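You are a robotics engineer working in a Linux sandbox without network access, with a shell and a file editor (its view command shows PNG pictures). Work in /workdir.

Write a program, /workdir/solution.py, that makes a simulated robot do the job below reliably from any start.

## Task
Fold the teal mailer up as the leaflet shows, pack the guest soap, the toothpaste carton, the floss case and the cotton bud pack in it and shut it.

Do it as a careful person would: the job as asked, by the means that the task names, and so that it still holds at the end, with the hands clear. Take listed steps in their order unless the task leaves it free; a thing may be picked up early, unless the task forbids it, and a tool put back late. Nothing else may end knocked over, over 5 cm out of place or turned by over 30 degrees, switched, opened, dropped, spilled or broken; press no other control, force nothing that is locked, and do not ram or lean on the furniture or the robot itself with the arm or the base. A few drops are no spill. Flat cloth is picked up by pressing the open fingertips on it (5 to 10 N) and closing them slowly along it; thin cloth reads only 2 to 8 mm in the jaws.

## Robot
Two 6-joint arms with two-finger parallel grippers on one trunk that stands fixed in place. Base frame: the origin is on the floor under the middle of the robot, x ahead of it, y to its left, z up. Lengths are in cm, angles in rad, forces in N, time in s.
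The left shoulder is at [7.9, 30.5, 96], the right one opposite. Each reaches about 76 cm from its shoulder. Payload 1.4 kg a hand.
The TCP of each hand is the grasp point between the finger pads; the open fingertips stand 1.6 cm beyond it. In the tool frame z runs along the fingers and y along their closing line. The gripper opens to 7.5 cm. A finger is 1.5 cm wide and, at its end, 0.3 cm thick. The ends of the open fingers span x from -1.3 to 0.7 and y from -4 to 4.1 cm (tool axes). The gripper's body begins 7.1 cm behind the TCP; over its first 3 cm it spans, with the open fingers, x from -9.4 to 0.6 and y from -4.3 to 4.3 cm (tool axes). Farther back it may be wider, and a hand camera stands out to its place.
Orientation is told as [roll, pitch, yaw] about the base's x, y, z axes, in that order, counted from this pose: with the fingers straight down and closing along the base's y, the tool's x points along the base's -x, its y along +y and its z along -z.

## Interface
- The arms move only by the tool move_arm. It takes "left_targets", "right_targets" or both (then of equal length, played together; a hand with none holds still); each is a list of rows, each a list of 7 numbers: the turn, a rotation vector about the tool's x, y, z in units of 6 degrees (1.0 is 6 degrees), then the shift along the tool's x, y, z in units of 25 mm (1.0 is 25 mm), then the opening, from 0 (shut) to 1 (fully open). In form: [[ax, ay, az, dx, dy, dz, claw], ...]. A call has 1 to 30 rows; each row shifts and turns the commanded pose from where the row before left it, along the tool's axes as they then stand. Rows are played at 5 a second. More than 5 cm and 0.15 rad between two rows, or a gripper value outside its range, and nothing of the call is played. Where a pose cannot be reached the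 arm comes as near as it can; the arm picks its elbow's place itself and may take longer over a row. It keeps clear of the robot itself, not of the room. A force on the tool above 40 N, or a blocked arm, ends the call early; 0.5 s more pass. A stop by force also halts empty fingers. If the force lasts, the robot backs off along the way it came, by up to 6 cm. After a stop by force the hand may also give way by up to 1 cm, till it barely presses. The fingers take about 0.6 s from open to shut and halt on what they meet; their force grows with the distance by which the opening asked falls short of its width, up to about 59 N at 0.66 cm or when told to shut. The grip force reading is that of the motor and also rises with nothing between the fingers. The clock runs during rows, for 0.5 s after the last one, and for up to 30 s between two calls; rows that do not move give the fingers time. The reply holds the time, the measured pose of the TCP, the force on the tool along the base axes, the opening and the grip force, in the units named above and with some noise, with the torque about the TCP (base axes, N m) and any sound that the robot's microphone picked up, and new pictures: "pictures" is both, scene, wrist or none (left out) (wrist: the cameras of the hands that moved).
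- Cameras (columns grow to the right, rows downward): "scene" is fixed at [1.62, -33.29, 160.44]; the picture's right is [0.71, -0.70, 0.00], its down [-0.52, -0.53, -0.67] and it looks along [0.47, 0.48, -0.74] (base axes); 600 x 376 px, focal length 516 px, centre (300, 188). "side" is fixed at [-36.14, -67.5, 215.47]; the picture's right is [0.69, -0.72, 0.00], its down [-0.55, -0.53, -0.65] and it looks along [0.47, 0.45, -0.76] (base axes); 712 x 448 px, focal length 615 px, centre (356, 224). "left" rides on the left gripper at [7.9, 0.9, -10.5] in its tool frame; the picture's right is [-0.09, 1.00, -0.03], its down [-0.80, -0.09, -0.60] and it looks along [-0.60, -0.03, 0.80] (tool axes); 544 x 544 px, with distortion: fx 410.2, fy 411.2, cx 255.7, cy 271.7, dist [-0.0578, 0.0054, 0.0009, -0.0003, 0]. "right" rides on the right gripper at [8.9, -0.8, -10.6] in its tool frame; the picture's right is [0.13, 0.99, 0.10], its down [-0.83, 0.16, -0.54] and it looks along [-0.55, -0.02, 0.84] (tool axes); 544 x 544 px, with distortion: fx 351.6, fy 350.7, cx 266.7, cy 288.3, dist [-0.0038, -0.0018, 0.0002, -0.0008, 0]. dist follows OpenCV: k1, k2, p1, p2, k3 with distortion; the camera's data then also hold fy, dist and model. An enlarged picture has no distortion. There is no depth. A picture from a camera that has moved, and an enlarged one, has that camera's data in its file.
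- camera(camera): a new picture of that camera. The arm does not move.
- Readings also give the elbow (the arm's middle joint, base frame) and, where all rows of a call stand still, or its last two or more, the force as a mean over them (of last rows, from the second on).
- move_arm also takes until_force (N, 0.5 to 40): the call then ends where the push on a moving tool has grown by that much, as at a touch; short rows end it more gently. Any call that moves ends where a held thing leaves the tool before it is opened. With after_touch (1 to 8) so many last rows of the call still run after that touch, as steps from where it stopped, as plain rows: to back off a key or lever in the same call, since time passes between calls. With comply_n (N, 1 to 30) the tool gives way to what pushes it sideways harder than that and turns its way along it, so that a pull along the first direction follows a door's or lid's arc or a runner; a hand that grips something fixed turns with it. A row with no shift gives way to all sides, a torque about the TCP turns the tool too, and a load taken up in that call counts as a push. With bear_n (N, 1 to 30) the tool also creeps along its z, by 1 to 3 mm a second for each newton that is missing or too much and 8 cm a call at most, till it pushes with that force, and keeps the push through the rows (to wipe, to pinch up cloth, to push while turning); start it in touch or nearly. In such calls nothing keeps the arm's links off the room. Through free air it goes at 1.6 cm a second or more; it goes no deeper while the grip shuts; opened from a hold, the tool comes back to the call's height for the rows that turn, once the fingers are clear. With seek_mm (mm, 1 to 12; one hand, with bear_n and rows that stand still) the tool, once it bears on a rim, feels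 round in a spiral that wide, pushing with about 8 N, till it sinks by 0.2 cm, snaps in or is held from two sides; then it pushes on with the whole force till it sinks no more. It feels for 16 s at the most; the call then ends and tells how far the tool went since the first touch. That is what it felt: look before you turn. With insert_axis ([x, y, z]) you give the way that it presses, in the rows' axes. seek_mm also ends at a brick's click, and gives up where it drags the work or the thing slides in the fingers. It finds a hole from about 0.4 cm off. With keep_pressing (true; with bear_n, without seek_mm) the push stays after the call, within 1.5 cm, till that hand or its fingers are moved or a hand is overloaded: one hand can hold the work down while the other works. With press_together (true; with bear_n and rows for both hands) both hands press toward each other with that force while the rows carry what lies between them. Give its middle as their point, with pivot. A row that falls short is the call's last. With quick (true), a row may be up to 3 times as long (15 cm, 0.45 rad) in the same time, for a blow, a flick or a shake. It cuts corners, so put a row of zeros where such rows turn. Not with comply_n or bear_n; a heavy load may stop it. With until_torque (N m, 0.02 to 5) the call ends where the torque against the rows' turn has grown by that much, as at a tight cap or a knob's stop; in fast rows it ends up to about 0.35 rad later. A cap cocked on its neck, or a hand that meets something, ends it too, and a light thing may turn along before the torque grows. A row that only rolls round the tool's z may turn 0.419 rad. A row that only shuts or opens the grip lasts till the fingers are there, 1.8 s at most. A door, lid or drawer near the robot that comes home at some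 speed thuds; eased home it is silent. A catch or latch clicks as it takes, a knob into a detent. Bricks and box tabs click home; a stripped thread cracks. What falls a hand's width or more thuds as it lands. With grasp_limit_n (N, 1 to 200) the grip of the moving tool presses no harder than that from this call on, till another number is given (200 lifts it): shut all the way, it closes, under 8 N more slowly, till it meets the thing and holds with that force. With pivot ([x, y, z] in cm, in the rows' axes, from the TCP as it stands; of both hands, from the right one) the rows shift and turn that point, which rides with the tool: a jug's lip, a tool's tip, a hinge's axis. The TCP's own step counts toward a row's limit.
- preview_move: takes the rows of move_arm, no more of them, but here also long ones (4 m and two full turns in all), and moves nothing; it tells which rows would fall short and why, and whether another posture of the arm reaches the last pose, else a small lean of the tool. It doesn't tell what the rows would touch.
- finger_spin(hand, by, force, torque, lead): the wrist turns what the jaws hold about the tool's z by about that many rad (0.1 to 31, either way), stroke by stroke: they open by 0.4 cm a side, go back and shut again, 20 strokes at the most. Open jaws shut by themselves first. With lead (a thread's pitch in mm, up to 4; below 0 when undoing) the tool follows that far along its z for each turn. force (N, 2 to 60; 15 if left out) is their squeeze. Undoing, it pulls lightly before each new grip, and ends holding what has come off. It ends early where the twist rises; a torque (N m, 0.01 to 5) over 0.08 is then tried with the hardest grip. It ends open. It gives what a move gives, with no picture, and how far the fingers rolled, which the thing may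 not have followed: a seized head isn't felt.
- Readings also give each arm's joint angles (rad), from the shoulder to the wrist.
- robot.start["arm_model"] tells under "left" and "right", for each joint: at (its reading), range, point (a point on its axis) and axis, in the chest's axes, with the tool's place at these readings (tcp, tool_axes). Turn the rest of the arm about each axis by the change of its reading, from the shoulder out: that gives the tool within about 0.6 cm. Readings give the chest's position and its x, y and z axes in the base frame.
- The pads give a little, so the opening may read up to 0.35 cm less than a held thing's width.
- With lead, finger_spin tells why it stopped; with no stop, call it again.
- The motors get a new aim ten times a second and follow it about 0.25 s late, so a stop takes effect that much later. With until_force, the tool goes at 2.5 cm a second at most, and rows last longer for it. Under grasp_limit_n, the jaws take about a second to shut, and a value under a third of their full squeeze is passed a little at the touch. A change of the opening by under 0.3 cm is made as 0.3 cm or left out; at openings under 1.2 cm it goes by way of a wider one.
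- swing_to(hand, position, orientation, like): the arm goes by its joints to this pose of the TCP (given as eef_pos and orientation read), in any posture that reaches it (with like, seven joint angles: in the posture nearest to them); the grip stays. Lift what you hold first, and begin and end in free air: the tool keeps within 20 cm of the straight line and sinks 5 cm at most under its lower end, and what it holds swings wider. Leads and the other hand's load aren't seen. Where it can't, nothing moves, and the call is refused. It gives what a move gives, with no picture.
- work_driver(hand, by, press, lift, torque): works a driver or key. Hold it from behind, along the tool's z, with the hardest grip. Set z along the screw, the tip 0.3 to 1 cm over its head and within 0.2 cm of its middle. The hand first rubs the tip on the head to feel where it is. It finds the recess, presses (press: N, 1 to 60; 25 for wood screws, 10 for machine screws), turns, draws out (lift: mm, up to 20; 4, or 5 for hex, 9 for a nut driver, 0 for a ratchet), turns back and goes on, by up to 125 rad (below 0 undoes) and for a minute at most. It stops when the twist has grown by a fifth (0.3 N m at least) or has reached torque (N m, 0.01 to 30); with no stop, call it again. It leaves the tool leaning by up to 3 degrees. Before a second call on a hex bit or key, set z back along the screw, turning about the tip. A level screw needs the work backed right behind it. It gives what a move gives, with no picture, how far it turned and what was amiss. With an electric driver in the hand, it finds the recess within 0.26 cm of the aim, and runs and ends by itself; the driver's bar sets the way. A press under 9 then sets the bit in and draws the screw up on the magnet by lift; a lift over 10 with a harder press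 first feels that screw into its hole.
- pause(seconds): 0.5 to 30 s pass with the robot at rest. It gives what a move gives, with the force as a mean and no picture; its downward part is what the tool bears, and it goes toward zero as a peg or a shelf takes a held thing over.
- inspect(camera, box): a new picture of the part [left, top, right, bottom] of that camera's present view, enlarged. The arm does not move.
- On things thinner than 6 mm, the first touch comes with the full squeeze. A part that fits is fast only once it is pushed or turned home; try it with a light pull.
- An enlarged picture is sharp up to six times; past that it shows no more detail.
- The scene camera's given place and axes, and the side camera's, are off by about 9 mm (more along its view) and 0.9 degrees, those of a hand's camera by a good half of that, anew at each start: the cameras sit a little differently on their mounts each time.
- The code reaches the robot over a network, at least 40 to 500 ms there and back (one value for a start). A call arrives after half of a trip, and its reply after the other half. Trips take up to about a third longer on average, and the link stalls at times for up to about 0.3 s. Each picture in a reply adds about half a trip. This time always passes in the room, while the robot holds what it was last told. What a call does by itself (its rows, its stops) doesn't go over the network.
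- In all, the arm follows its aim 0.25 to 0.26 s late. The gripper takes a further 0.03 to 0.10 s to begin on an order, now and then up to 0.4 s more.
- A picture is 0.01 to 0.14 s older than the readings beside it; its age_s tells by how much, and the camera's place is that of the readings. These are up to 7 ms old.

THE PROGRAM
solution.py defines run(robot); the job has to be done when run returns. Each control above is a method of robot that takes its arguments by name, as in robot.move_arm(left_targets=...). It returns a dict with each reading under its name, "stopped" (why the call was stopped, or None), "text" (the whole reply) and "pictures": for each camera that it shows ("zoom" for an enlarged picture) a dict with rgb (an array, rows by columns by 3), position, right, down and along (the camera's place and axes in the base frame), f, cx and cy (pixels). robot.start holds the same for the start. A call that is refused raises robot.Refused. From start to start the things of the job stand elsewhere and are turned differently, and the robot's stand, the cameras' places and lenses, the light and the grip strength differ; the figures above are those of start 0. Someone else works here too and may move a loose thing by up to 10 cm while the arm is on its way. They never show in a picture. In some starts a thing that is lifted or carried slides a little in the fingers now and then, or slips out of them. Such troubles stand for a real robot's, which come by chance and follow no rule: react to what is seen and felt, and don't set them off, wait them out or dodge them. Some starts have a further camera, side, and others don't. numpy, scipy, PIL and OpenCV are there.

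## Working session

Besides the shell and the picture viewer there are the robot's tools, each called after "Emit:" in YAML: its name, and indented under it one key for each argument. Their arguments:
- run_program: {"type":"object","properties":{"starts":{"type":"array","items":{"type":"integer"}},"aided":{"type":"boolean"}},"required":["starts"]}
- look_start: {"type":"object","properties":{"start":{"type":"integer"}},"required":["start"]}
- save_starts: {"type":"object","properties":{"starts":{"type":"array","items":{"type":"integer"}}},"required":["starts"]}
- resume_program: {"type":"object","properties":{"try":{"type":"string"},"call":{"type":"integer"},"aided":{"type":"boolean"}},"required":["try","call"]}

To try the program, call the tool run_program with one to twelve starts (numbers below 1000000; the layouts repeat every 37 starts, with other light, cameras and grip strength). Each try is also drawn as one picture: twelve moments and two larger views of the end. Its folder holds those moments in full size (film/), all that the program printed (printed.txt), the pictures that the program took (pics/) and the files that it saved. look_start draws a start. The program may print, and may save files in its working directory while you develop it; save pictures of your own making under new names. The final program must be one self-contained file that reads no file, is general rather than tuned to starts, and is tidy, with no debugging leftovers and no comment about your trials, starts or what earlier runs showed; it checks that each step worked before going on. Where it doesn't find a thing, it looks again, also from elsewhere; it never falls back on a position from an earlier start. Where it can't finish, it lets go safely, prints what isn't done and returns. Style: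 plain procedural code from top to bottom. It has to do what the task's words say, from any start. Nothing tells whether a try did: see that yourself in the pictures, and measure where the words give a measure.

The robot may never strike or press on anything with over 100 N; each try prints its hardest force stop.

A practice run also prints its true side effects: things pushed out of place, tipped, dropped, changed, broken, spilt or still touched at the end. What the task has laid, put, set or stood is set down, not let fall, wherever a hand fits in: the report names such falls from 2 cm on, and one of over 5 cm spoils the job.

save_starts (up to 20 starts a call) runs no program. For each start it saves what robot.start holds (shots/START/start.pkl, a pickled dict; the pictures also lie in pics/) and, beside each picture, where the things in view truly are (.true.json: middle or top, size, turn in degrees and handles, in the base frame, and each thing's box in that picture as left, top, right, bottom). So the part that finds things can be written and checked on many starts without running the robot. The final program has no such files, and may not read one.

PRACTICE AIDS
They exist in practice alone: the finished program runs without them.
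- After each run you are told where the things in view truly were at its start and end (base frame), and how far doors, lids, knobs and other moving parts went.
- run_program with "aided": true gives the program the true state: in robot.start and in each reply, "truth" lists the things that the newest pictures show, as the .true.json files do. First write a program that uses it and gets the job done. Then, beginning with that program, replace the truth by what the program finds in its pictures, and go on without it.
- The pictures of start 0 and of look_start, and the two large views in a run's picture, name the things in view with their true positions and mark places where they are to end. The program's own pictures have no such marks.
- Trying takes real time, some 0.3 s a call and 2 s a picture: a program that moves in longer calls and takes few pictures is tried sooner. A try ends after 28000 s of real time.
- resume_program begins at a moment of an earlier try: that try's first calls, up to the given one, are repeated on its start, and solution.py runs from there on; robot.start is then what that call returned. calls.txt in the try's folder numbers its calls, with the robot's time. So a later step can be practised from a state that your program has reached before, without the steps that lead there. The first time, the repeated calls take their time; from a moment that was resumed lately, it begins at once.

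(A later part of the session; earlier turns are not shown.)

```bash
cd /workdir; cat src/60_calib.py src/62_views.py
```

```text
# ---------------------------------------------------------------- the flat blank as a calibration target

ROUGH_HEIGHT = 74.0


def shift_scores(image, inside, outside, shifts):
    return (sample(image, inside[None] + shifts[:, None]) - sample(image, outside[None] + shifts[:, None])).sum(1)


def fit_blank(picture, camera, blocked, search):
    """Pose of a camera in the flat blank's frame, refined from a guess that may be some pixels off, and its covariance."""
    r, g, _ = cv2.split(smooth(picture["rgb"], 0.7))
    teal, along = teal_mask(picture["rgb"]), np.cross(UP, BLANK_OUT)
    if (teal & ~blocked).sum() < 800:
        return None
    level = np.median((g - r)[teal])
    if search:
        vote = cv2.GaussianBlur(np.where(blocked, 0, np.where(teal, 1, -1)).astype(np.float32), (0, 0), 2)
        shifts = np.array([(a, b) for a in range(-search, search + 1, 4) for b in range(-search, search + 1, 4)])
        guesses = []
        for roll in (-6, -3, 0, 3, 6):
            rolled = camera @ pose(turn(UP, roll))
            uv, n = edge_normals(picture, rolled, BLANK[::2], along[::2], BLANK_OUT[::2])
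            scores = shift_scores(vote, uv - 7 * n, uv + 7 * n, shifts)
            du, dv = shifts[scores.argmax()] / picture["f"]
            guesses.append((scores.max(), rolled @ pose(rot([dv, -du, 0]))))
        camera = max(guesses, key=lambda guess: guess[0])[1]
    guess, prior = camera, np.diag([0.3] * 3 + [120.0] * 3)
    for reach in (16, 12, 8, 6, 4, 3, 3):
        uv, n = edge_normals(picture, camera, BLANK, along, BLANK_OUT)
        found, fall = find_steps(g - r, uv, n, reach)
        seen = ~hidden(blocked, found) & (apply(inv(camera), BLANK)[:, 2] > 3)
        k = seen & (fall > 0.2 * level)
        if k.sum() < 40:
            return None
        for _ in range(3):
            miss = np.sum((project(picture, camera, BLANK[k]) - found[k]) * n[k], 1)
            J = np.array([np.sum((project(picture, camera @ nudge(e), BLANK[k]) - found[k]) * n[k], 1) - miss
                          for e in np.eye(6) * 1e-4]).T / 1e-4
            weight = 1 / (1 + (5 * miss / reach) ** 2)
            information = J.T @ (J * weight[:, None]) + prior
            camera = camera @ nudge(-np.linalg.solve(information, J.T @ (weight * miss) + prior @ offset(inv(guess) @ camera)))
    good = (np.abs(miss) < 0.8).sum()
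    if good < 40 or good < 0.55 * seen.sum():
        return None
    return camera, 0.5 * np.linalg.inv(information), good


def top_view(picture, camera, image, height, corner, size, cell):
    """An image of a camera as it lies on a level plane; x runs along the rows, y along the columns."""
    x, y = np.meshgrid(corner[0] + cell * np.arange(size[0]), corner[1] + cell * np.arange(size[1]), indexing="ij")
    uv = project(picture, camera, np.stack([x, y, np.full_like(x, height)], -1)).astype(np.float32)
    return cv2.remap(image, uv[..., 0], uv[..., 1], cv2.INTER_LINEAR)


def search_blank(picture, camera, blocked):
    """Rough pose of the flat blank in a picture."""
    cell, corner, half, height = 0.6, np.array([-20.0, -85.0]), 56, S.table + HALF
    vote = top_view(picture, camera, np.float32(np.where(teal_mask(picture["rgb"]), 1, -0.6) * ~blocked), height, corner, (230, 284), cell)
    best = -np.inf, None
    for yaw in range(0, 360, 3):
        shape = np.zeros((2 * half + 1, 2 * half + 1), np.uint8)
        for panel in PANELS.values():
            cv2.fillPoly(shape, [np.round((panel.outline @ turn(UP, yaw)[:2, :2].T)[:, ::-1] / cell + half).astype(np.int32)], 1)
        halo = cv2.dilate(shape, np.ones((9, 9), np.uint8))
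        scores = cv2.matchTemplate(vote, 2.0 * shape.astype(np.float32) - halo, cv2.TM_CCORR)
        if scores.max() > best[0]:
            x, y = corner + cell * (np.array(np.unravel_index(scores.argmax(), scores.shape)) + half)
            best = scores.max(), upright(x, y, height, yaw)
    return best[1]


def finger_edges():
    """Points on the open fingertips' outline as the hand's camera sees it, with the edges' directions."""
    points, along, outward = [], [], []
    for s in (1, -1):
        corners = np.array([(0.55, s * 4.39, -1.0), (0.55, s * 3.97, 1.6), (0.55, s * 3.75, 1.6), (-0.7, s * 3.75, 1.6), (-3.1, s * 3.75, -1.0)])
        for a, b, out, places in zip(corners, corners[1:], ((0, s, 0), (1, 0, 1), (0, -s, 0), (0, -s, 0)),
                                     (np.linspace(0.3, 0.92, 8), np.linspace(0.25, 0.65, 5), np.linspace(0.25, 0.85, 5), np.linspace(0.1, 0.6, 4))):
            points += [a + t * (b - a) for t in places]
            along += [unit(b - a)] * len(places)
            outward += [unit(out)] * len(places)
    return np.array(points), np.array(along), np.array(outward)


def find_fingertips(arm, pictures):
    """Match the open fingertips' outline, which stays dark in all of a hand's pictures."""
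    gray = smooth(np.max([p["rgb"].max(2) for p in pictures], 0), 0.6)
    points, along, outward = finger_edges()
    uv, normals = edge_normals(pictures[0], arm.seat, points, along, outward)
    shifts = np.array([(a, b) for a in range(-45, 46) for b in range(-45, 46)], float)
    dark = -np.log(np.minimum(gray, 2.2 * np.median(sample(gray, uv + (0, 70) - 12 * normals))) + 5)
    found, fall = np.zeros_like(uv), np.zeros(len(uv))
    for finger in (points[:, 1] > 0, points[:, 1] < 0):
        u, n = uv[finger], normals[finger]
        shift = shifts[shift_scores(dark, u - 2 * n, u + 2 * n, shifts).argmax()]
        found[finger], fall[finger] = find_steps(-gray, u + shift, n, 3)
    arm.tips = points[fall > 4], found[fall > 4], normals[fall > 4]


def arm_misfit(arm, error, places):
    """How badly a set of errors explains what the hand's camera saw."""
    seat = arm.seat @ nudge(error[16:])
    misfit = [(error - ERROR_MEAN) / ERROR_SPREAD]
    for view in arm.views:
        predicted = inv(places[view.place]) @ true_pose(arm, view.joints, error, view.load) @ seat
        misfit.append(view.weight @ offset(inv(view.camera) @ predicted))
    if arm.tips is not None:
        points, found, normals = arm.tips
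        misfit.append(np.sum((project(arm.lens, seat, points) - found) * normals, 1))
    return np.concatenate(misfit)


def calibrate():
    """Fit both arms' errors, the table's height and each place at which the blank was seen."""
    count, size = len(S.places), len(ERROR_MEAN)
    before = np.array([(T[0, 3], T[1, 3], yaw_of(T)) for T in S.places])

    def unpack(x):
        return [upright(a, b, x[-1], yaw) for a, b, yaw in x[2 * size:-1].reshape(count, 3)]

    def misfit(x):
        places = unpack(x)
        return np.concatenate([arm_misfit(S.arm[hand], x[i * size:(i + 1) * size], places) for i, hand in enumerate(HANDS)]
                              + [(x[2 * size:-1] - before.ravel()) / 5, [(x[-1] - ROUGH_HEIGHT) / 1.0]])

    x = np.concatenate([S.arm[hand].error for hand in HANDS] + [before.ravel(), [S.places[-1][2, 3]]])
    scale = np.concatenate([ERROR_SPREAD, ERROR_SPREAD, np.ones(3 * count + 1)])
    for robust in (False, True):
        x = least_squares(misfit, x, x_scale=scale, loss="soft_l1" if robust else "linear", f_scale=2.0, max_nfev=5).x
    for i, hand in enumerate(HANDS):
        S.arm[hand].error = x[i * size:(i + 1) * size]
    S.places = unpack(x)
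    S.box, S.table = S.places[-1], x[-1] - HALF
    for fixed in S.fixed.values():
        if fixed.in_blank is not None:
            fixed.pose = S.places[fixed.place] @ fixed.in_blank


def hand_camera(hand):
    arm = S.arm[hand]
    return where(hand) @ arm.seat @ nudge(arm.error[16:])


def shoot(name):
    return call("camera", camera=name)["pictures"][name]


def view_blank(hand, search):
    """Take a picture of the flat blank with a hand's camera and keep what it tells of the arm."""
    arm, picture = S.arm[hand], shoot(hand)
    blocked = cover(picture, arm.seat, hand_hulls(width(hand)), 16)
    fit = fit_blank(picture, inv(S.places[-1]) @ hand_camera(hand), blocked, search)
    if fit is not None:
        joints = motor_angles(hand)
        covariance = fit[1] + np.diag([0.06 ** 2] * 3 + [math.radians(0.12) ** 2] * 3)
        arm.views.append(SimpleNamespace(camera=fit[0], weight=np.linalg.cholesky(np.linalg.inv(covariance)).T,
                                         joints=joints, load=gravity_load(arm, joints), place=len(S.places) - 1))
    return picture


def vantage(hand, target, distance, facing=0.0, lean=None):
    """A tool pose from which the hand's camera has a place in the clear part of its picture."""
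    radius, bearing = from_shoulder(hand, target)
    lean = np.interp(radius, (25, 70), (-10, 30)) if lean is None else lean
    R = tool(target, bearing + facing, lean, bearing)[:3, :3]
    return placed(R, target - distance * (R @ unit([-0.35, 0, 0.94])), S.arm[hand].seat[:3, 3])


def find_blank():
    """Find the flat blank from above the table's middle and in the fixed cameras."""
    for x, y in ((45, 8), (45, 28), (60, 15)):
        found = []
        for name in (*HANDS, *S.fixed):
            if name in HANDS:
                swing({name: posture(name, vantage(name, np.array([x, y * S.arm[name].side, S.table]), 48, lean=12))[0]}, {name: 1.0}, rest=2)
            picture, camera = shoot(name), camera_of(name)[1]
            blocked = robot_mask(name, picture, camera)
            guess = search_blank(picture, camera, blocked)
            fit = fit_blank(picture, inv(guess) @ camera, blocked, 12 * (name in HANDS))
            if fit is not None:
                found.append((fit[2] * (1 if name in HANDS else 2), guess))
            if name in HANDS:
                swing({name: park_joints(name)})
        if found and max(count for count, _ in found) > 150:
            S.box = max(found, key=lambda f: f[0])[1]
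            return
    raise Failed("the flat mailer is not to be seen")


def view_blank_fixed(name):
    """Learn from the flat blank how a fixed camera truly stands."""
    fixed, picture = S.fixed[name], shoot(name)
    fit = fit_blank(picture, inv(S.box) @ fixed.pose, robot_mask(name, picture, fixed.pose), 36)
    if fit is not None:
        fixed.pose = S.box @ fit[0]
        view = take_view(name, apply(S.box, (0, 6, 0)), 27)
        closer = fit_blank(view.lens, inv(S.box) @ view.camera, view.blocked > 0, 0)
        fixed.in_blank, fixed.place = fit[0] if closer is None else closer[0] @ inv(view.camera) @ fixed.pose, len(S.places) - 1


def viewing_postures(hand, count, rng):
    """Varied postures from which a hand's camera sees much of the blank."""
    arm, centre, candidates = S.arm[hand], apply(S.box, (0, 6, 0)), []
    bearing = math.degrees(math.atan2(centre[1] - arm.points[0][1], centre[0] - arm.points[0][0]))
    border_points = apply(S.box, BLANK[::4])
    for _ in range(1500):
        R = tool((0, 0, 0), bearing + rng.uniform(-95, 95), rng.uniform(0, 50), bearing + rng.uniform(-110, 110))[:3, :3]
        eye = centre + np.r_[rng.uniform(-9, 9, 2), 0] - rng.uniform(26, 46) * (R @ unit([-0.35, 0, 0.94]))
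        T = pose(R, eye - R @ arm.seat[:3, 3])
        uv = project(arm.lens, T @ arm.seat, border_points)
        visible = np.mean((uv.min(1) > 10) & (uv[:, 0] < 534) & (uv[:, 1] < 290))
        if T[2, 3] > centre[2] + 11 and 22 < T[0, 3] < 50 and T[1, 3] * arm.side > -12 and visible > 0.5:
            q, room = posture(hand, T)
            if room > 0.1:
                candidates.append(q)
                if len(candidates) >= 8 * count:
                    break
    chosen = []
    while candidates and len(chosen) < count:
        known = chosen + [view.joints for view in arm.views] or [arm.aim_joints]
        chosen.append(candidates.pop(int(np.argmax([min(np.linalg.norm((q - k) * (2, 1, 1, 1, 1, 0.6)) for k in known) for q in candidates]))))
    ordered = [arm.aim_joints]
    while chosen:
        ordered.append(chosen.pop(int(np.argmin([np.abs(q - ordered[-1]).max() for q in chosen]))))
    return ordered[1:]


def survey(count):
    """Look at the flat blank from several postures of each arm, and calibrate the arms and cameras on it."""
    S.places.append(S.box)
    rng = np.random.default_rng(len(S.places))
    for hand in HANDS:
        arm, pictures = S.arm[hand], []
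        for q in viewing_postures(hand, count, rng):
            swing({hand: q}, {hand: 1.0}, rest=2)
            pictures.append(view_blank(hand, 24 if arm.tips is not None else 72))
        if arm.tips is None and pictures:
            find_fingertips(arm, pictures)
        swing({hand: park_joints(hand)})
    for name in S.fixed:
        view_blank_fixed(name)
    calibrate()


def begin(robot):
    start = robot.start
    S.robot, S.reply, S.balls, S.held, S.pin, S.clicks = robot, start, {}, None, None, 0
    S.arm = {hand: new_arm(start, hand) for hand in HANDS}
    for hand, arm in S.arm.items():
        arm.lens = start["pictures"][hand]
        arm.seat = inv(arm.aim) @ camera_pose(arm.lens)
    S.fixed = {name: SimpleNamespace(picture=picture, pose=camera_pose(picture), stated=camera_pose(picture), in_blank=None)
               for name, picture in start["pictures"].items() if name not in HANDS}
    S.places, S.table, S.table_tone, S.things = [], ROUGH_HEIGHT, {}, {}
    S.box, S.angles, S.loose = None, dict.fromkeys(PANELS, 0.0), set()
    swing({hand: park_joints(hand) for hand in HANDS}, dict.fromkeys(HANDS, 1.0))


# ---------------------------------------------------------------- views

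def camera_of(name):
    """Lens and true pose of a camera."""
    return (S.arm[name].lens, hand_camera(name)) if name in HANDS else (S.fixed[name].picture, S.fixed[name].pose)


def usable_cameras():
    return [*HANDS, *[name for name, fixed in S.fixed.items() if fixed.in_blank is not None]]


def robot_mask(name, lens, camera):
    """Mask of what the arms hide from a camera."""
    mask = cover(lens, camera, [apply(where(hand), hull) for hand in HANDS for hull in hand_hulls(width(hand))], 7).astype(np.uint8)
    for hand in set(HANDS) - {name}:
        balls = arm_balls(hand, motor_angles(hand), 0)[2 * len(FINGER_BALLS):]
        for uv, depth, radius in zip(project(lens, camera, balls[:, :3]), apply(inv(camera), balls[:, :3])[:, 2], balls[:, 3]):
            if depth > radius + 2:
                cv2.circle(mask, (int(uv[0]), int(uv[1])), int(lens["f"] * (1.15 * radius + 0.3) / depth), 1, -1)
    return mask > 0


def make_view(name, picture, camera):
    """A picture with its camera's true pose, and its colours as they differ from the table's."""
    r, g, b = cv2.split(smooth(picture["rgb"], 0.8) + 4)
    view = SimpleNamespace(name=name, lens=picture, camera=camera, blocked=robot_mask(name, picture, camera).astype(np.float32))
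    colours = np.log(r / g), np.log(b / g), np.log(g)
    spots = np.array([(x, y, S.table) for x in range(35, 63) for y in range(-45, 46)], float)
    uv = project(picture, camera, spots[apply(inv(camera), spots)[:, 2] > 5])
    tones = np.array([sample(image, uv) for image in colours]).T[sample(view.blocked, uv, 1.0) == 0]
    tones = tones[(tones[:, 0] > -0.15) & (tones[:, 2] > 3.9)]
    if len(tones) > 40:
        S.table_tone[name] = np.median(tones, 0)
    view.red, view.blue, view.light = (image - np.float32(level) for image, level in zip(colours, S.table_tone.get(name, (0.04, -0.17, 4.8))))
    view.teal = np.clip(np.minimum((-view.red - 0.12) / 0.35, (0.62 - view.blue) / 0.2), 0, 1)
    return view


def take_view(name, centre=None, size=22.0):
    """A new view; that of a fixed camera is enlarged to some centimetres around a centre."""
    lens, camera = camera_of(name)
    if name in HANDS or centre is None:
        return make_view(name, shoot(name), camera)
    full = np.array(lens["rgb"].shape[1::-1])
    half = np.minimum(lens["f"] * size / np.linalg.norm(centre - camera[:3, 3]) * np.array([1.2, 0.9]), full / 2)
    middle = np.clip(project(lens, camera, centre), half, full - half)
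    picture = call("inspect", camera=name, box=[int(v) for v in (*(middle - half), *(middle + half))])["pictures"]["zoom"]
    return make_view(name, picture, camera @ inv(S.fixed[name].stated) @ camera_pose(picture))
```

```bash
cd /workdir; cat src/64_track.py src/66_things.py
```

```text
# ---------------------------------------------------------------- seeing how the mailer stands and is folded

def descendants(name):
    return [name] + [d for child, panel in PANELS.items() if panel.parent == name for d in descendants(child)]


def panel_edges():
    """Points on all cut edges and creases, and a raster of the flat blank that tells each place's panel."""
    rows, raster = [], np.full((480, 430), 255, np.uint8)
    for k, (name, panel) in enumerate(PANELS.items()):
        cv2.fillPoly(raster, [np.round((panel.outline + (24, 13)) * 10).astype(np.int32)[:, ::-1]], k)
        for p, n in zip(*border(panel.outline)):
            if not is_tab(p) and not any(o.parent == name and within(o.outline, p + 0.4 * n) for o in PANELS.values()):
                rows.append((p, n, k, panel.parent is not None and n @ panel.way < -0.99))
    points, out, panel, crease = map(np.array, zip(*rows))
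    moves = {name: np.isin(panel, [list(PANELS).index(d) for d in descendants(name)]) for name in PANELS}
    return SimpleNamespace(points=points, out=out, panel=panel, crease=crease, moves=moves, raster=raster)


EDGES = panel_edges()


def edges_in(view, box, angles, chosen=EDGES.moves["floor"]):
    """Those of some edge points that a view should show: their places, pixels, outward normals and weights."""
    poses, eye = np.array(list(panel_poses(box, angles).values())), view.camera[:3, 3]
    bent = np.abs([angles[name] for name in PANELS])[EDGES.panel] > 35
    index = np.flatnonzero(chosen & (bent | ~EDGES.crease))
    T = poses[EDGES.panel[index]]
    X = np.einsum("nij,nj->ni", T[:, :3, :3], EDGES.points[index]) + T[:, :3, 3]
    out = np.einsum("nij,nj->ni", T[:, :3, :3], EDGES.out[index])
    facing = np.sum((eye - X) * T[:, :3, 2], 1) / np.linalg.norm(eye - X, axis=1)
    X = X + HALF * np.sign(facing)[:, None] * (T[:, :3, 2] - EDGES.crease[index, None] * out)
    near, far = ((Y - poses[:, None, :3, 3]) @ poses[:, :3, :3] for Y in (X - 0.1 * out, eye))
    share = near[..., 2:] / (near[..., 2:] - far[..., 2:] + 1e-9)
    cell = np.clip((near + share * (far - near))[..., :2] * 10 + (240, 130), 0, (479, 429)).astype(int)
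    covered = ((share[..., 0] > 0) & (share[..., 0] < 1) & (EDGES.raster[cell[..., 0], cell[..., 1]] == np.arange(len(poses))[:, None])).any(0)
    uv, normals = edge_normals(view.lens, view.camera, X, np.cross(T[:, :3, 2], out), out)
    k = ~covered & (np.abs(facing) > 0.08) & ((X - eye) @ view.camera[:3, 2] > 4) & (sample(view.blocked, uv, 1.0) == 0)
    weight = np.minimum(1, np.abs(facing) / 0.3) * np.where(EDGES.crease[index], 0.5, 1)
    return SimpleNamespace(index=index[k], places=X[k], uv=uv[k], normals=normals[k], weight=weight[k])


def edge_evidence(view, edges, reach):
    """For each edge point, how far outward the best end of a teal face lies within some pixels, and how clear it is."""
    t = np.arange(-reach - 2.5, reach + 2.6)
    uv = edges.uv[:, None] + t[None, :, None] * edges.normals[:, None]
    teal, light, free = sample(view.teal, uv), sample(view.light, uv), sample(view.blocked, uv, 1.0) == 0
    steps = (np.maximum(0, teal[:, :-3] - teal[:, 3:]) / 0.3 + np.abs(light[:, :-3] - light[:, 3:]) / 0.2) * teal[:, :-3] * free[:, 3:]
    t, k = t[:-3] + 1.5, np.arange(len(uv))
    i = 1 + np.argmax((steps * (1 - 0.45 * (t / reach) ** 2))[:, 1:-1], 1)
    a, b, c = steps[k, i - 1], steps[k, i], steps[k, i + 1]
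    return t[i] + np.clip(0.5 * (a - c) / np.minimum(a - 2 * b + c, -1e-6), -1, 1), np.tanh(b * b), teal[:, 0] + ~free[:, 0]


def agreement(views, box, angles, chosen, reach):
    """How well some edges agree with the views, and how many of their points these show."""
    score = count = 0.0
    for view in views:
        edges = edges_in(view, box, angles, chosen)
        shift, clear, teal = edge_evidence(view, edges, reach)
        score += edges.weight @ (clear * (1 - 0.5 * (shift / reach) ** 2) - 0.3 - 0.7 * (teal < 0.3))
        count += edges.weight.sum()
    return score, count


def panel_hulls(box):
    return [apply(T, np.pad(PANELS[name].outline, ((0, 0), (0, 1)))) for name, T in panel_poses(box, S.angles).items()]


def search_place(views, distance, degrees):
    """The pose within some distance and turn at which the mailer's silhouette fits the teal in the views best."""
    steps = np.arange(-distance, distance + 0.1, 1.0)
    shifts, best = np.array([(a, b, 0) for a in steps for b in steps]), (-np.inf, None)
    votes = [cv2.GaussianBlur((2 * view.teal - 1) * (1 - view.blocked), (0, 0), 4) for view in views]
    for yaw in np.linspace(-degrees, degrees, 1 + 2 * math.ceil(degrees / 4)):
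        box, scores = S.box @ pose(turn(UP, yaw)), -0.2 * np.linalg.norm(shifts, axis=1)
        hulls = panel_hulls(box)
        for view, vote in zip(views, votes):
            edges = edges_in(SimpleNamespace(lens=view.lens, camera=view.camera, blocked=0 * vote), box, S.angles)
            k = np.flatnonzero(~hidden(cover(view.lens, view.camera, hulls, 0), edges.uv + 10 * edges.normals))[::2]
            uv = project(view.lens, view.camera, edges.places[k] + shifts[:, None])
            scores = scores + (sample(vote, uv - 8 * edges.normals[k]) - sample(vote, uv + 8 * edges.normals[k])).sum(1)
        best = max(best, (scores.max(), shifted(box, shifts[scores.argmax()])), key=lambda b: b[0])
    return best[1]


def search_angle(views, box, angles, name, spread):
    """The angle of a hinge that the views agree with best, given how far it may be from the expected one."""
    chosen = EDGES.moves[name] & ~EDGES.moves["lid"] if name == "back" else EDGES.moves[name]
    step = 3 if name == "lid" or "outer" in name else 5
    trials = [a for a in S.angles[name] + step * np.arange(-60, 61) if -45 < a < 175 and abs(a - S.angles[name]) <= 2.5 * spread]
    return max(trials, key=lambda a: agreement(views, box, angles | {name: a}, chosen, 6)[0] - 1.5 * abs(a - S.angles[name]) / spread)


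def refine(views, box, angles, spreads, reaches):
    """Fit the mailer's pose, its hinges and small corrections of the cameras to the edges in the views."""
    names = list(PANELS)[1:]
    prior = np.concatenate([[2.0, 2.0, 6.0], [spreads[name] for name in names]] + [view.doubt for view in views]) ** -2.0
    total = np.zeros(len(prior))
    for reach in reaches:
        information, pull, poses = np.diag(prior), -prior * total, panel_poses(box, angles)
        for v, view in enumerate(views):
            edges = edges_in(view, box, angles)
            shift, clear, _ = edge_evidence(view, edges, reach)
            X, J = edges.places, np.zeros((len(shift), len(prior)))
            slope = np.array([np.sum((project(view.lens, view.camera, X + d) - edges.uv) * edges.normals, 1) for d in 0.01 * np.eye(3)]).T / 0.01
            J[:, :2], J[:, 2] = slope[:, :2], np.radians(np.cross(X - box[:3, 3], slope)[:, 2])
            for j, name in enumerate(names):
                centre, axis = apply(poses[name], PANELS[name].crease), poses[name][:3, :3] @ cross(PANELS[name].way, UP)
                J[:, 3 + j] = np.radians(np.cross(X - centre, slope) @ axis) * EDGES.moves[name][edges.index]
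            J[:, 19 + 6 * v:25 + 6 * v] = -np.c_[slope, np.cross(X - view.camera[:3, 3], slope)]
            weight = 0.1 * edges.weight * clear / (1 + (2.5 * shift / reach) ** 2)
            information, pull = information + J.T @ (J * weight[:, None]), pull + J.T @ (weight * shift)
        step = np.linalg.solve(information, pull)
        total += step
        box = upright(box[0, 3] + step[0], box[1, 3] + step[1], box[2, 3], yaw_of(box) + step[2])
        angles = angles | {name: angles[name] + d for name, d in zip(names, step[3:])}
        for view, d in zip(views, step[19:].reshape(-1, 6)):
            view.camera = pose(rot(d[3:]) @ view.camera[:3, :3], view.camera[:3, 3] + d[:3])
    return box, angles


def fit_mailer(views, box, folded):
    """The pose and the angles found from a guess of the pose, and how well they agree with the views."""
    views = [SimpleNamespace(**vars(view)) for view in views]
    spreads = {name: 40.0 if name in folded else 8.0 if name in S.loose else 0.7 for name in PANELS}
    angles = dict(S.angles)
    for reaches in ((12, 9, 6), (6, 4, 3, 3)):
        for name in PANELS:
            if spreads[name] > 1:
                angles[name] = search_angle(views, box, angles, name, spreads[name])
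        box, angles = refine(views, box, angles, spreads, reaches)
    score, count = agreement(views, box, angles, EDGES.moves["floor"], 3)
    return score / (count + 20), box, angles


def interpret(views, folded, moved):
    fits = [fit_mailer(views, search_place(views, moved, 3 * moved) if moved else S.box, folded)]
    if fits[0][0] < 0.3:
        fits.append(fit_mailer(views, search_place(views, 12, 40), folded))
    return max(fits, key=lambda fit: fit[0])


def sight(name, wanted):
    """How much a camera would see of the mailer, above all of some panels."""
    lens, camera = camera_of(name)
    edges = edges_in(SimpleNamespace(lens=lens, camera=camera, blocked=robot_mask(name, lens, camera).astype(np.float32)), S.box, S.angles)
    return 0.1 * edges.weight.sum() + sum(min(30, edges.weight @ EDGES.moves[panel][edges.index]) for panel in wanted)


def mailer_view(name, margin=0.0):
    """A view of the mailer, with how far its camera may be from where it is reckoned to be."""
    corners = np.vstack(panel_hulls(S.box))
    centre = (corners.min(0) + corners.max(0)) / 2
    view = take_view(name, centre, np.linalg.norm(corners - centre, axis=1).max() + 2 + margin)
    strain = np.linalg.norm(aimed(name)[:3, 3] - where(name)[:3, 3]) if name in HANDS else 0
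    view.doubt = (1 + 0.3 * strain) * np.repeat([0.12, 0.005] if name in HANDS else [0.3, 0.002], 3)
    return view


def stand_over(hand, target, distance):
    """Bring a free hand to where its camera sees a place; tell whether there was such a pose."""
    for facing, lean in ((0, None), (0, 20), (30, 15), (-30, 15), (0, 40), (70, 0), (-70, 0)):
        T = vantage(hand, target, distance, facing * S.arm[hand].side, lean)
        if fits(hand, T, 1.0, (3, 3, 2, 0, 1)):
            travel(hand, posture(hand, T)[0], rest=2)
            return True
    return False


def look(*folded, moved=0, by=()):
    """See how the mailer stands and is folded, after some hinges were folded or it was moved.
    The hands named in by go to where they see it well."""
    S.loose |= set(folded)
    by = [hand for hand in by if stand_over(hand, apply(S.box, (0, 4, 3)), 38)]
    wanted = list(folded) or ["floor"]
    sights = {name: sight(name, wanted) + 25 * (name in by) for name in usable_cameras()}
    order = sorted(sights, key=sights.get, reverse=True)
    views = [mailer_view(name, moved) for name in order[:3] if sights[name] >= 0.4 * sights[order[0]]]
    fit = interpret(views, folded, moved)
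    for hand in HANDS:
        if fit[0] < 0.25 and hand not in by and not (S.pin and S.pin.hand == hand) and not S.held and stand_over(hand, apply(S.box, (0, 4, 3)), 44):
            views.append(mailer_view(hand))
            fit = interpret(views, folded, moved)
    if fit[0] < 0.15:
        raise Failed("the mailer is not seen as it should be")
    S.box, S.angles = fit[1:]


# ---------------------------------------------------------------- seeing the things and the free table

THINGS = {"guest soap": (6.6, 4.4, 2.0), "cotton bud pack": (7.8, 3.6, 1.8),
          "toothpaste carton": (9.6, 2.6, 2.0), "floss case": (4.2, 4.2, 1.7)}
MAP_CORNER, MAP_SIZE, MAP_CELL = np.array([10.0, -70.0]), (160, 280), 0.5
MAP_X, MAP_Y = MAP_CORNER[:, None, None] + MAP_CELL * np.indices(MAP_SIZE)


def mapped(view, image, height=0.0):
    return top_view(view.lens, view.camera, image, S.table + height, MAP_CORNER, MAP_SIZE, MAP_CELL)


def on_map(image, places):
    return sample(image, ((places[..., :2] - MAP_CORNER) / MAP_CELL)[..., ::-1])


def footprints(hulls):
    mask = np.zeros(MAP_SIZE, np.uint8)
    for hull in hulls:
        cv2.fillConvexPoly(mask, cv2.convexHull(np.round((hull[:, 1::-1] - MAP_CORNER[::-1]) / MAP_CELL).astype(np.int32)), 1)
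    return mask > 0


def depth_within(mask):
    return MAP_CELL * cv2.distanceTransform(mask.astype(np.uint8), cv2.DIST_L2, 5)


def corners_of(name, T, grow=0.0):
    """A thing's corners, the upper ones first; its frame lies in the middle of its underside."""
    length, breadth, height = THINGS[name]
    return apply(T, [(a * (length / 2 + grow), b * (breadth / 2 + grow), z) for z in (height, 0) for a in (1, -1) for b in (1, -1)])


def likeness(view, name):
    """How much each pixel has a thing's colour, from -1 to 1."""
    red, blue = view.red, view.blue
    if name == "guest soap":
        like = np.minimum((red - 0.11) / 0.07, (blue - 0.09) / 0.07)
    elif name == "toothpaste carton":
        like = np.minimum((blue - 0.36 + 0.1 * red) / 0.1, (-red - 0.08) / 0.1)
    elif name == "cotton bud pack":
        like = np.minimum((-blue - 0.34) / 0.15, (0.4 - red) / 0.1)
    else:
        like = np.minimum(np.minimum((blue - red - 0.1) / 0.12, 0.7) + np.clip((view.light - 0.1) / 0.3, -0.9, 0.7), (0.16 - np.abs(red + 0.08)) / 0.05)
    return np.clip(like, -1, 1) * (1 - view.blocked)


def colour_sum(view, image, corners):
    """Sum of an image over what a convex body covers, and that area."""
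    uv = project(view.lens, view.camera, corners)
    hull = cv2.convexHull(np.float32(uv))
    low, high = (np.clip(v, 0, image.shape[::-1]).astype(int) for v in (uv.min(0) - 1, uv.max(0) + 2))
    if (high <= low).any() or apply(inv(view.camera), corners)[:, 2].min() < 3:
        return 0.0, max(1.0, cv2.contourArea(hull))
    mask = np.zeros((high - low)[::-1], np.uint8)
    cv2.fillConvexPoly(mask, np.round((hull - low) * 16).astype(np.int32), 1, shift=4)
    return (image[low[1]:high[1], low[0]:high[0]] * mask).sum(), max(mask.sum(), cv2.contourArea(hull))


def fit_thing(views, likes, name, place, height):
    """The pose near a place at which a thing covers its colour best, and how sure that is."""
    count = 4 if name == "floss case" else 8  # only the top of the white case stands out

    def share(view, image, x):
        return np.divide(*colour_sum(view, image, corners_of(name, upright(x[0], x[1], height, x[2]))[:count]))

    seen = [(view, like, view.lens["f"] / np.linalg.norm(view.camera[:3, 3] - (*place, height)))
            for view, like in zip(views, likes) if share(view, 1 - view.blocked, (*place, 0)) > 0.3]
    seen = sorted(seen, key=lambda s: -s[2])[:3]

    def score(x):
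        return sum(weight * share(view, like, x) for view, like, weight in seen)

    best = np.array([*place, 0.0])
    for step in (0.8, 0.4, 0.2, 0.1, 0.05):
        turns = range(-80, 91, 10) if step > 0.3 else (-20 * step, 20 * step)
        for _ in range(12):
            moves = [(0, 0, 0)] + [step * heading(best[2] + a) for a in (0, 90, 180, 270)] + [(0, 0, a) for a in turns]
            move = max(moves, key=lambda m: score(best + m))
            best = best + move
            if not any(move):
                break
    T, sure, total = upright(*best[:2], height, best[2]), score(best), 1e-6
    for view, like, weight in seen:
        wide, close = (colour_sum(view, np.maximum(like, 0), corners_of(name, T, grow)) for grow in (2.2, 0.8))
        sure -= 2 * weight * (wide[0] - close[0]) / (wide[1] - close[1] + 1)
        total += weight * max(0.5, share(view, 1 - view.blocked, best))
    return sure / total, T


def spot_thing(views, name, area, height=0.0):
    """The pose of a thing within an area of the map, or None."""
    likes = [likeness(view, name) for view in views]
    votes = sum(mapped(view, like, height + 1.5) for view, like in zip(views, likes)) / (0.3 + sum(mapped(view, 1 - view.blocked, height + 1.5) for view in views))
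    peaks = (cv2.GaussianBlur(votes, (0, 0), 2) - 1.5 * cv2.GaussianBlur(np.maximum(votes, 0), (0, 0), 8) + 0.5) * area
    fitted = []
    while len(fitted) < 4 and peaks.max() > 0.2:
        place = np.array([MAP_X.flat[peaks.argmax()], MAP_Y.flat[peaks.argmax()]])
        fitted.append(fit_thing(views, likes, name, place, S.table + height))
        peaks[around(place, 5)] = 0
    sure, T = max(fitted, key=lambda fit: fit[0], default=(0, None))
    return T if sure > 0.25 else None


def around(place, radius):
    return np.hypot(MAP_X - place[0], MAP_Y - place[1]) < radius


def map_table(views):
    """Mark where the table's top is, as far as nothing foreign stands on it."""
    votes = sum(mapped(view, np.float32(np.where((np.hypot(view.red, view.blue) < 0.085) & (view.light > -0.7), 1, -0.5) * (1 - view.blocked))) for view in views)
    bare = cv2.morphologyEx(np.uint8(cv2.GaussianBlur(votes, (0, 0), 1) > 0.1), cv2.MORPH_OPEN, np.ones((7, 7), np.uint8))
    middle = (np.abs(MAP_X - 46) < 10) & (np.abs(MAP_Y) < 40)
    blank = (depth_within(~footprints(panel_hulls(S.box))) < 1.5) & (MAP_X > 33)
    top = cv2.morphologyEx(np.uint8(bare | middle | blank), cv2.MORPH_CLOSE, np.ones((23, 23), np.uint8))
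    labels = cv2.connectedComponents(top)[1]
    S.top = labels == labels[middle][0]


def find_things(names):
    """Look over the whole table for some things, if need be again from elsewhere."""
    for distance, places in ((44, ((30, 34), (48, 46), (62, 18))), (32, ((28, 44), (30, 22), (44, 52), (62, 44), (46, 26), (68, 10)))):
        views = [take_view(name) for name in usable_cameras()[2:]]
        for hand in HANDS:
            set_grip(hand, 1.0)
            views += [take_view(hand) for x, y in places if stand_over(hand, np.array([x, y * S.arm[hand].side, S.table]), distance)]
            park(hand)
        if not S.things:
            map_table(views)
        found = {name: spot_thing(views, name, (depth_within(~S.top) < 6) & (MAP_X < 80)) for name in names}
        S.things |= {name: T for name, T in found.items() if T is not None}
        names = [name for name, T in found.items() if T is None]
        if not names:
            return
    raise Failed(f"the {names[0]} is not to be seen")
```

```bash
cd /workdir; cat src/70_touch.py src/72_handle.py
```

```text
# ---------------------------------------------------------------- working on the mailer with a fingertip

CREASE_MOMENT = 1.0  # N cm that a centimetre of crease resists with


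def at(x, y, z):
    """The point at x, y of the mailer's frame and z above the table."""
    return apply(S.box, (x, y, z - HALF))


def stance(side, facing, lean=0.0, toward=0.0):
    """A tool's axes, with the headings counted in the mailer's frame; mirrored for side -1."""
    return S.box[:3, :3] @ tool((0, 0, 0), 90 + side * (facing - 90), lean, 90 + side * (toward - 90))[:3, :3]


def flat_on(hand, place, push, lean):
    """A tool's axes with the flat of its fingers toward a push, leaning into it."""
    toward = bearing_of(push)
    return tool(place, toward + 90 * np.sign(wrap(bearing_of(place - S.arm[hand].points[0]) - toward)), lean, toward)[:3, :3]


def tip_of(hand, point=TIP):
    return apply(where(hand), point)


def hinge_of(name, along=0.0, **angles):
    """A place on a panel's crease and the directions about it, with some hinges at other angles than now."""
    panel = PANELS[name]
    parent, axis = panel_poses(S.box, S.angles | angles)[panel.parent], np.abs(cross(UP, panel.way))
    return SimpleNamespace(centre=apply(parent, panel.crease + along * axis), flat=parent[:3, :3] @ panel.way, normal=parent[:3, 2],
                           length=((panel.outline - panel.crease[:2]) @ panel.way[:2]).max(),
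                           moment=CREASE_MOMENT * np.ptp(panel.outline @ axis[:2]))


def outward(hinge, angle):
    return math.cos(math.radians(angle)) * hinge.flat + math.sin(math.radians(angle)) * hinge.normal


def spot(hinge, angle, radius, inside=-0.35):
    return hinge.centre + radius * outward(hinge, angle) + inside * outward(hinge, angle + 90)


def polar(hinge, place):
    a, b = (place - hinge.centre) @ hinge.flat, (place - hinge.centre) @ hinge.normal
    return math.hypot(a, b), (math.degrees(math.atan2(b, a)) + 90) % 360 - 90


def swung(hinge, angle):
    return pose(p=hinge.centre) @ pose(turn(cross(hinge.flat, hinge.normal), angle)) @ pose(p=-hinge.centre)


def span(begin, end, step=12.0):
    return np.linspace(begin, end, 1 + max(1, math.ceil(abs(end - begin) / step)))[1:]


def pin(hand, R, place, force):
    """Hold the mailer down with shut fingertips."""
    T = placed(R, place)
    reach(hand, shifted(T, UP), 0.0)
    go(hand, T, bearing_on(hand, T, -force * UP), pace=0.8)
    S.pin = SimpleNamespace(hand=hand, pose=T, force=force)


def braced(push):
    """The aim of the pinning hand that takes its share of a sideways push."""
    return bearing_on(S.pin.hand, S.pin.pose, -S.pin.force * UP - 0.5 * push * (1, 1, 0))


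def unpin():
    hand, T = S.pin.hand, where(S.pin.hand)
    go(hand, bearing_on(hand, T, -0.6 * S.pin.force * UP), bearing_on(hand, T, -4 * UP), shifted(T, 1.5 * UP), pace=3.5)
    withdraw(hand, 5)


def prise(hand, hinge, length, push, top, creases=1):
    """Press a pad against a flat panel's edge, lift it by friction and turn it on to the angle top."""
    R = flat_on(hand, spot(hinge, 0, length), -hinge.flat, 11)
    pad = np.array([TIP[0], 2.3 * np.sign(R[:, 1] @ hinge.flat), TIP[2]])

    def aim(place, force):
        return bearing_on(hand, placed(R, place, pad), force, pad)

    edge = spot(hinge, 0, length, -HALF)
    reach(hand, placed(R, edge + 1.3 * hinge.flat + UP, pad), 0.6, 3)
    go(hand, aim(edge + 1.3 * hinge.flat, -3 * UP), aim(edge, -3 * UP - 3 * hinge.flat), pace=0.4, rest=1)
    length = min(length + 0.3, polar(hinge, tip_of(hand, pad))[0])
    follow({hand: [aim(spot(hinge, 0, length, -HALF), -3 * UP - push * hinge.flat)], S.pin.hand: [braced(-push * hinge.flat)]}, pace=0.6)
    angle, extra, held = 0.0, 0.0, True
    for _ in range(30):
        step = 4 if angle < 20 else 7
        lift = hinge.moment / length * np.interp(angle / creases, (0, 13, 25), (0.6, 1.35, 1.1))
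        press = min(push, 3 + lift / math.tan(math.radians(max(1, angle - 12))))
        go(hand, aim(spot(hinge, angle + step, length, 0), (lift + extra) * outward(hinge, angle + 90) - press * outward(hinge, angle + step / 2)), pace=0.06 * step)
        before, (radius, angle) = angle, polar(hinge, tip_of(hand, pad))
        note(f' {angle:.0f}/{radius:.1f}', end='')
        held = radius > 0.9 * length - 0.6
        extra += np.clip(0.15 * (step - 0.5 - (angle - before)), -0.8, 0.6) * 6 / length
        if angle > top or not held:
            break
    note('   prise', round(extra, 1))
    lowered = [aim(spot(hinge, a, length, 0), -outward(hinge, a)) for a in span(angle, 0.4 * angle)] if held else []
    follow({hand: lowered + [placed(R, spot(hinge, 0.4 * angle, length, 0) + 1.5 * hinge.flat + UP, pad)],
            S.pin.hand: [braced(0 * UP)]}, pace=0.8)
    withdraw(hand, 3)


def pushing(hand, hinge, R, angle, radius, share, inside=-0.35, steep=0.0):
    """The aim of a fingertip that bears on a panel's outer face with a share of what its crease resists with."""
    place = spot(hinge, angle, radius, inside)
    r, a = polar(hinge, place)
    return bearing_on(hand, placed(R, place), share * hinge.moment / r * (outward(hinge, a + 90) - steep * outward(hinge, a)))


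def pushed_angle(hand, hinge, inside=-0.35):
    radius, angle = polar(hinge, tip_of(hand))
    return angle - math.degrees(math.asin(np.clip(inside / radius, -1, 1)))


def slip_under(hand, hinge, R, angle, length):
    """Slide the shut fingertips under a panel's raised edge."""
    height = max(0.0, (length - 2) * math.sin(math.radians(angle)) - 1.0)
    edge, down = length * math.cos(math.radians(angle)), 2.5 * (height == 0) * UP
    reach(hand, placed(R, spot(hinge, 0, edge + 1.4, height + 1)), 0.0, 2)
    go(hand, *[bearing_on(hand, placed(R, spot(hinge, 0, r, height)), -down) for r in (edge + 1.4, edge - 1.6)], pace=0.5)


def press_on(hand, hinge, R, goal, radius, share, most, seconds):
    """Bear harder on a panel until it has come to an angle, and keep it there while the crease sets."""
    for _ in range(24):
        now = pushed_angle(hand, hinge)
        note(f' {share:.1f}/{now:.0f}/{polar(hinge, tip_of(hand))[0]:.1f}', end='')
        if seconds <= 0 or polar(hinge, tip_of(hand))[0] < 0.6 * radius:
            break
        if now > goal + 1.5 or now < goal - 1.5 and share < most:
            share = min(most, share + np.sign(goal - now) * np.clip(0.06 * abs(goal - now), 0.25, 0.6))
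            go(hand, pushing(hand, hinge, R, np.clip(now, goal - 12, goal), radius, share, steep=0.25), pace=0.7, rest=1)
        if now > goal - 1.5 or share >= most:
            call("pause", seconds=2)
            seconds -= 2.5
    note()


# ---------------------------------------------------------------- handling the things

GENTLE = 8  # N of grip on a light carton


def thing_gap(balls, name):
    """How far the nearest of some balls is from a thing."""
    size = np.array(THINGS[name])
    beside = np.abs(apply(inv(S.things[name]), balls[:, :3]) - size * UP / 2) - size / 2
    return (np.linalg.norm(np.maximum(beside, 0), axis=1) - balls[:, 3]).min()


def opening_for(hand, name, T):
    """The widest useful opening with which a hand can come to a pose over a thing, or None."""
    if not fits(hand, T @ pose(p=(0, 0, -6))) or not fits(hand, shifted(T, 2 * UP)) or not fits(hand, T):
        return None
    q = posture(hand, T)[0]
    for slack in (2.6, 1.8, 1.1):
        opening = (THINGS[name][1] + slack) / 7.5
        balls = arm_balls(hand, q, opening)
        if gaps(hand, q, opening)[0] > 0.1 and all(thing_gap(balls, n) > 0.1 * slack for n in S.things if n != name):
            return opening
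    return None


def grips_on(name, leans, tilts=(0,), shares=(0,)):
    """Tool poses in a thing's frame that take it across its breadth, the plainest first."""
    length, breadth, _ = THINGS[name]
    for share in shares:
        for tilt in tilts:
            for lean in leans:
                for facing in range(0, 360, 90 if length == breadth else 180):
                    place = -share * length * heading(facing) + (0.45 + 0.6 * breadth * abs(math.sin(math.radians(tilt)))) * UP
                    yield placed(turn(heading(facing), tilt) @ tool(place, facing, lean, facing)[:3, :3], place)


def sight_thing(hand, name):
    """Look at a thing from close by; tell whether it still lies where it was."""
    before = S.things[name]
    T = spot_thing([take_view(hand)], name, around(before[:3, 3], 14), before[2, 3] - S.table)
    if T is None:
        withdraw(hand, 6)
        find_things([name])
        return False
    period = 90 if name == "floss case" else 180
    turned = (yaw_of(T) - yaw_of(before) + period / 2) % period - period / 2
    S.things[name] = upright(*T[:3, 3], yaw_of(before) + turned)
    return np.linalg.norm(T[:3, 3] - before[:3, 3]) < 1.0 and abs(turned) < 12


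def pick(hand, name, grip):
    """Take a thing with a grip; tell whether the hand has it."""
    opening = opening_for(hand, name, S.things[name] @ grip)
    park(other(hand))
    reach(hand, S.things[name] @ grip @ pose(p=(0, 0, -5.5)), opening, 0)
    if not sight_thing(hand, name):
        return False
    T = S.things[name] @ grip
    go(hand, T @ pose(p=(0, 0, -4)), T, pace=1.0, rest=1)
    settle(hand, T, 0.3, 1)
    set_grip(hand, 0.0, grasp_limit_n=GENTLE)
    if abs(width(hand) + 0.1 - THINGS[name][1]) > 0.5:
        let_go(hand, opening, 7)
        sight_thing(hand, name)
        return False
    seat = inv(where(hand)) @ S.things[name]
    S.held = SimpleNamespace(hand=hand, name=name, grip=inv(pose(inv(grip)[:3, :3], seat[:3, 3] * (1, 0, 1) + inv(grip)[:3, 3] * (0, 1, 0))))
    return True


def bring(*poses, pace=1.5):
    """Move the held thing through some poses, and check that it is still in the fingers."""
    go(S.held.hand, *[T @ S.held.grip for T in poses], pace=pace, rest=1)
    if width(S.held.hand) < THINGS[S.held.name][1] - 0.8:
        raise Failed(f"the {S.held.name} has slipped from the fingers")


def release(slack):
    hand, name = S.held.hand, S.held.name
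    T, S.held = where(hand) @ inv(S.held.grip), None
    S.things[name] = upright(*T[:2, 3], S.table, yaw_of(T))
    set_grip(hand, (THINGS[name][1] + slack) / 7.5)
    withdraw(hand, 7)


def rake(hand, name):
    """Draw a thing nearer with the flat of the shut fingers."""
    centre = S.things[name][:3, 3]
    bearing = from_shoulder(hand, centre)[1]
    way = heading(bearing)
    beyond = np.min(np.array(THINGS[name][:2]) / 2 / (np.abs(way @ S.things[name][:3, :2]) + 1e-6)) + 2.2
    T = tool(centre + beyond * way + 0.9 * UP, bearing + 90 * S.arm[hand].side, 48, bearing)
    park(other(hand))
    reach(hand, shifted(T, 3 * UP), 0.0, 3)
    go(hand, T, shifted(T, -9 * way), shifted(T, -8 * way + 4 * UP), pace=0.8)
    withdraw(hand, 5)
    S.things[name] = shifted(S.things[name], -8 * way)
    stand_over(hand, S.things[name][:3, 3], 28)
    sight_thing(hand, name)


def nearest_hands(name):
    return sorted(HANDS, key=lambda hand: from_shoulder(hand, S.things[name][:3, 3])[0])


def free_spot(hand, name, grip):
    """A pose beside the working area at which a hand can lay a thing down."""
    side = S.arm[hand].side
    taken = footprints(panel_hulls(S.box) + [corners_of(n, T, 1.5) for n, T in S.things.items() if n != name])
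    room, spots = depth_within(S.top & ~taken), []
    for x in range(30, 58, 2):
        for y in range(41, 58, 2):
            T = upright(x, y * side, S.table, -bearing_of(-grip[:3, 0]))
            clear = on_map(room, np.vstack([corners_of(name, T), T[:3, 3]])).min()
            spots.append((min(clear, 3.5) - 0.04 * y - 0.02 * abs(x - 43), T))
    for _, T in sorted(spots, key=lambda s: -s[0])[:25]:
        if on_map(room, corners_of(name, T)).min() > 1 and fits(hand, T @ grip) and fits(hand, shifted(T, 4 * UP) @ grip):
            return T
    return None


def set_aside(name):
    """Lay a thing down beside the working area, where it is easy to take again."""
    for grips in ([*grips_on(name, (20, 0, 35, 47), (0,), (0, 0.2))], [*grips_on(name, (20, 0, 35, 47), (9, -9), (0, 0.25))]):
        for hand in nearest_hands(name):
            for grip in grips:
                goal = opening_for(hand, name, S.things[name] @ grip) and free_spot(hand, name, grip)
                if goal is None:
                    continue
                if pick(hand, name, grip):
                    bring(shifted(S.things[name], 3.5 * UP))
                    swing({hand: posture(hand, shifted(goal, 3.5 * UP) @ S.held.grip)[0]})
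                    bring(shifted(goal, -0.1 * UP), pace=0.8)
                    release(2.0)
                    sight_thing(hand, name)
                return
    rake(nearest_hands(name)[0], name)


def is_aside(name):
    return np.abs(corners_of(name, S.things[name])[:, 1]).min() > 37.5


# ---------------------------------------------------------------- pushing the flat blank into place

WORK_X = 41.0  # how far ahead of the robot the mailer's floor is worked on
BLANK_MIDDLE = 5j  # its centre of friction; places on the table are complex numbers here
FRICTION_RADIUS = 15.0


def blank_pushes():
    """Pushes square to the blank's edge: their place and way, and the shift and turn that they give, in thirds."""
    place, out = BLANK[:, 0] + 1j * BLANK[:, 1], BLANK_OUT[:, 0] + 1j * BLANK_OUT[:, 1]
    beside = (place[None] - place[:, None]) / out[:, None]
    straight = np.all([(np.abs(beside - side) < 0.35).any(1) for side in (1.2j, -1.2j)], 0) & (np.abs(beside - 1.6).min(1) > 1.2)
    k, length = (grid.ravel() for grid in np.meshgrid(np.flatnonzero(straight)[::3], (1.5, 3, 5, 8, 12, 17, 23)))
    lever = (np.conj(place[k] - BLANK_MIDDLE) * -out[k]).imag + 1e-6
    pivot = BLANK_MIDDLE - 1j * out[k] * FRICTION_RADIUS ** 2 / lever
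    turns = np.exp(1j * np.outer(np.sign(lever) * length / np.abs(place[k] - pivot), np.linspace(0, 1, 4)))
    return SimpleNamespace(place=place[k], way=-out[k], turns=turns, shifts=pivot[:, None] * (1 - turns))


PUSHES = blank_pushes()


def misplacement(origin, turned):
    """How far a blank is from lying across the robot, either way round; 0 if near enough."""
    way = np.sign(turned.real)
    miss = origin - WORK_X + 7j * way
    return np.hypot(np.maximum(np.abs(miss.real) - 0.7, 0), np.maximum(np.abs(miss.imag) - 1.5, 0)) + 20 * np.maximum(np.abs(np.angle(way * turned)) - 0.04, 0)


def blank_place():
    return np.array([S.box[0, 3] + 1j * S.box[1, 3]]), np.array([S.box[0, 0] + 1j * S.box[1, 0]])


def plan_pushes():
    """The pushes with which good series of pushes begin, the best first."""
    def at_places(image, z):
        return on_map(image, np.stack([z.real, z.imag], -1))

    things = footprints([corners_of(name, T) for name, T in S.things.items()])
    room, standing = depth_within((S.top | (MAP_X < 56)) & (MAP_X > 13) & ~things), depth_within(S.top & ~things & (MAP_X > 29) & (MAP_X < 67))
    rim = (BLANK[:, 0] + 1j * BLANK[:, 1])[::5]
    origin, turned = blank_place()
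    need, first, best = min(1.5, at_places(room, origin + turned * rim).min()), None, {}
    for depth in range(5):
        origins, turns = origin[:, None, None] + turned[:, None, None] * PUSHES.shifts, turned[:, None, None] * PUSHES.turns
        finger = origins + turns * (PUSHES.place - PUSHES.way)[:, None]
        cost = misplacement(origins[..., -1], turns[..., -1]) + 999 * (at_places(standing, finger).min(-1) < 2)
        i, k = np.unravel_index(np.argsort(cost, None)[:2500], cost.shape)
        good = (at_places(room, origins[i, k, :, None] + turns[i, k, :, None] * rim).min((1, 2)) >= need) & (cost[i, k] < 999)
        i, k = i[good][:150], k[good][:150]
        origin, turned, first = origins[i, k, -1], turns[i, k, -1], k if first is None else first[i]
        for push, total in zip(first, cost[i, k] + 1.5 * depth):
            best[push] = min(best.get(push, np.inf), total)
    now = blank_place()
    return sorted(best, key=lambda k: best[k] + 0.15 * misplacement(now[0] + now[1] * PUSHES.shifts[k, -1], now[1] * PUSHES.turns[k, -1])[0])


def push_blank():
    """Give the blank one push at its edge, with the shut fingertips sliding on the table."""
    origin, turned = blank_place()
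    for k in plan_pushes()[:40]:
        origins, turns = origin + turned * PUSHES.shifts[k], turned * PUSHES.turns[k]
        ways, places = turns * PUSHES.way[k], origins + turns * (PUSHES.place[k] - 0.25 * PUSHES.way[k])
        ways, places = np.r_[ways[0], ways], np.r_[places[0] - 1.3 * ways[0], places]
        places = np.c_[places.real, places.imag, np.full(5, S.table)]
        for hand in sorted(HANDS, key=lambda h: from_shoulder(h, places[2])[0]):
            quarter = 90 * np.sign(wrap(from_shoulder(hand, places[2])[1] - np.angle(ways[2], deg=True)))
            path = [tool(place, np.angle(way, deg=True) + quarter, np.interp(radius, (42, 68), (0, 47)), bearing)
                    for place, way in zip(places, ways) for radius, bearing in [from_shoulder(hand, place)]]
            if all(fits(hand, T, 0.0) and fits(hand, shifted(T, 4 * UP), 0.0) for T in path):
                reach(hand, shifted(path[0], UP), 0.0, 3)
                go(hand, bearing_on(hand, path[0], -2.5 * UP),
                   *[bearing_on(hand, T, (1.5 * way.real, 1.5 * way.imag, -2.5)) for T, way in zip(path[1:], ways[1:])], pace=0.8, rest=1)
                go(hand, shifted(where(hand), (-0.7 * ways[-1].real, -0.7 * ways[-1].imag, 0.5)), shifted(where(hand), 4 * UP), pace=1.2)
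                S.box = upright(origins[-1].real, origins[-1].imag, S.box[2, 3], np.angle(turns[-1], deg=True))
                look(moved=7, by=[hand])
                park(hand)
                return
    raise Failed("the flat mailer cannot be pushed into place")
```

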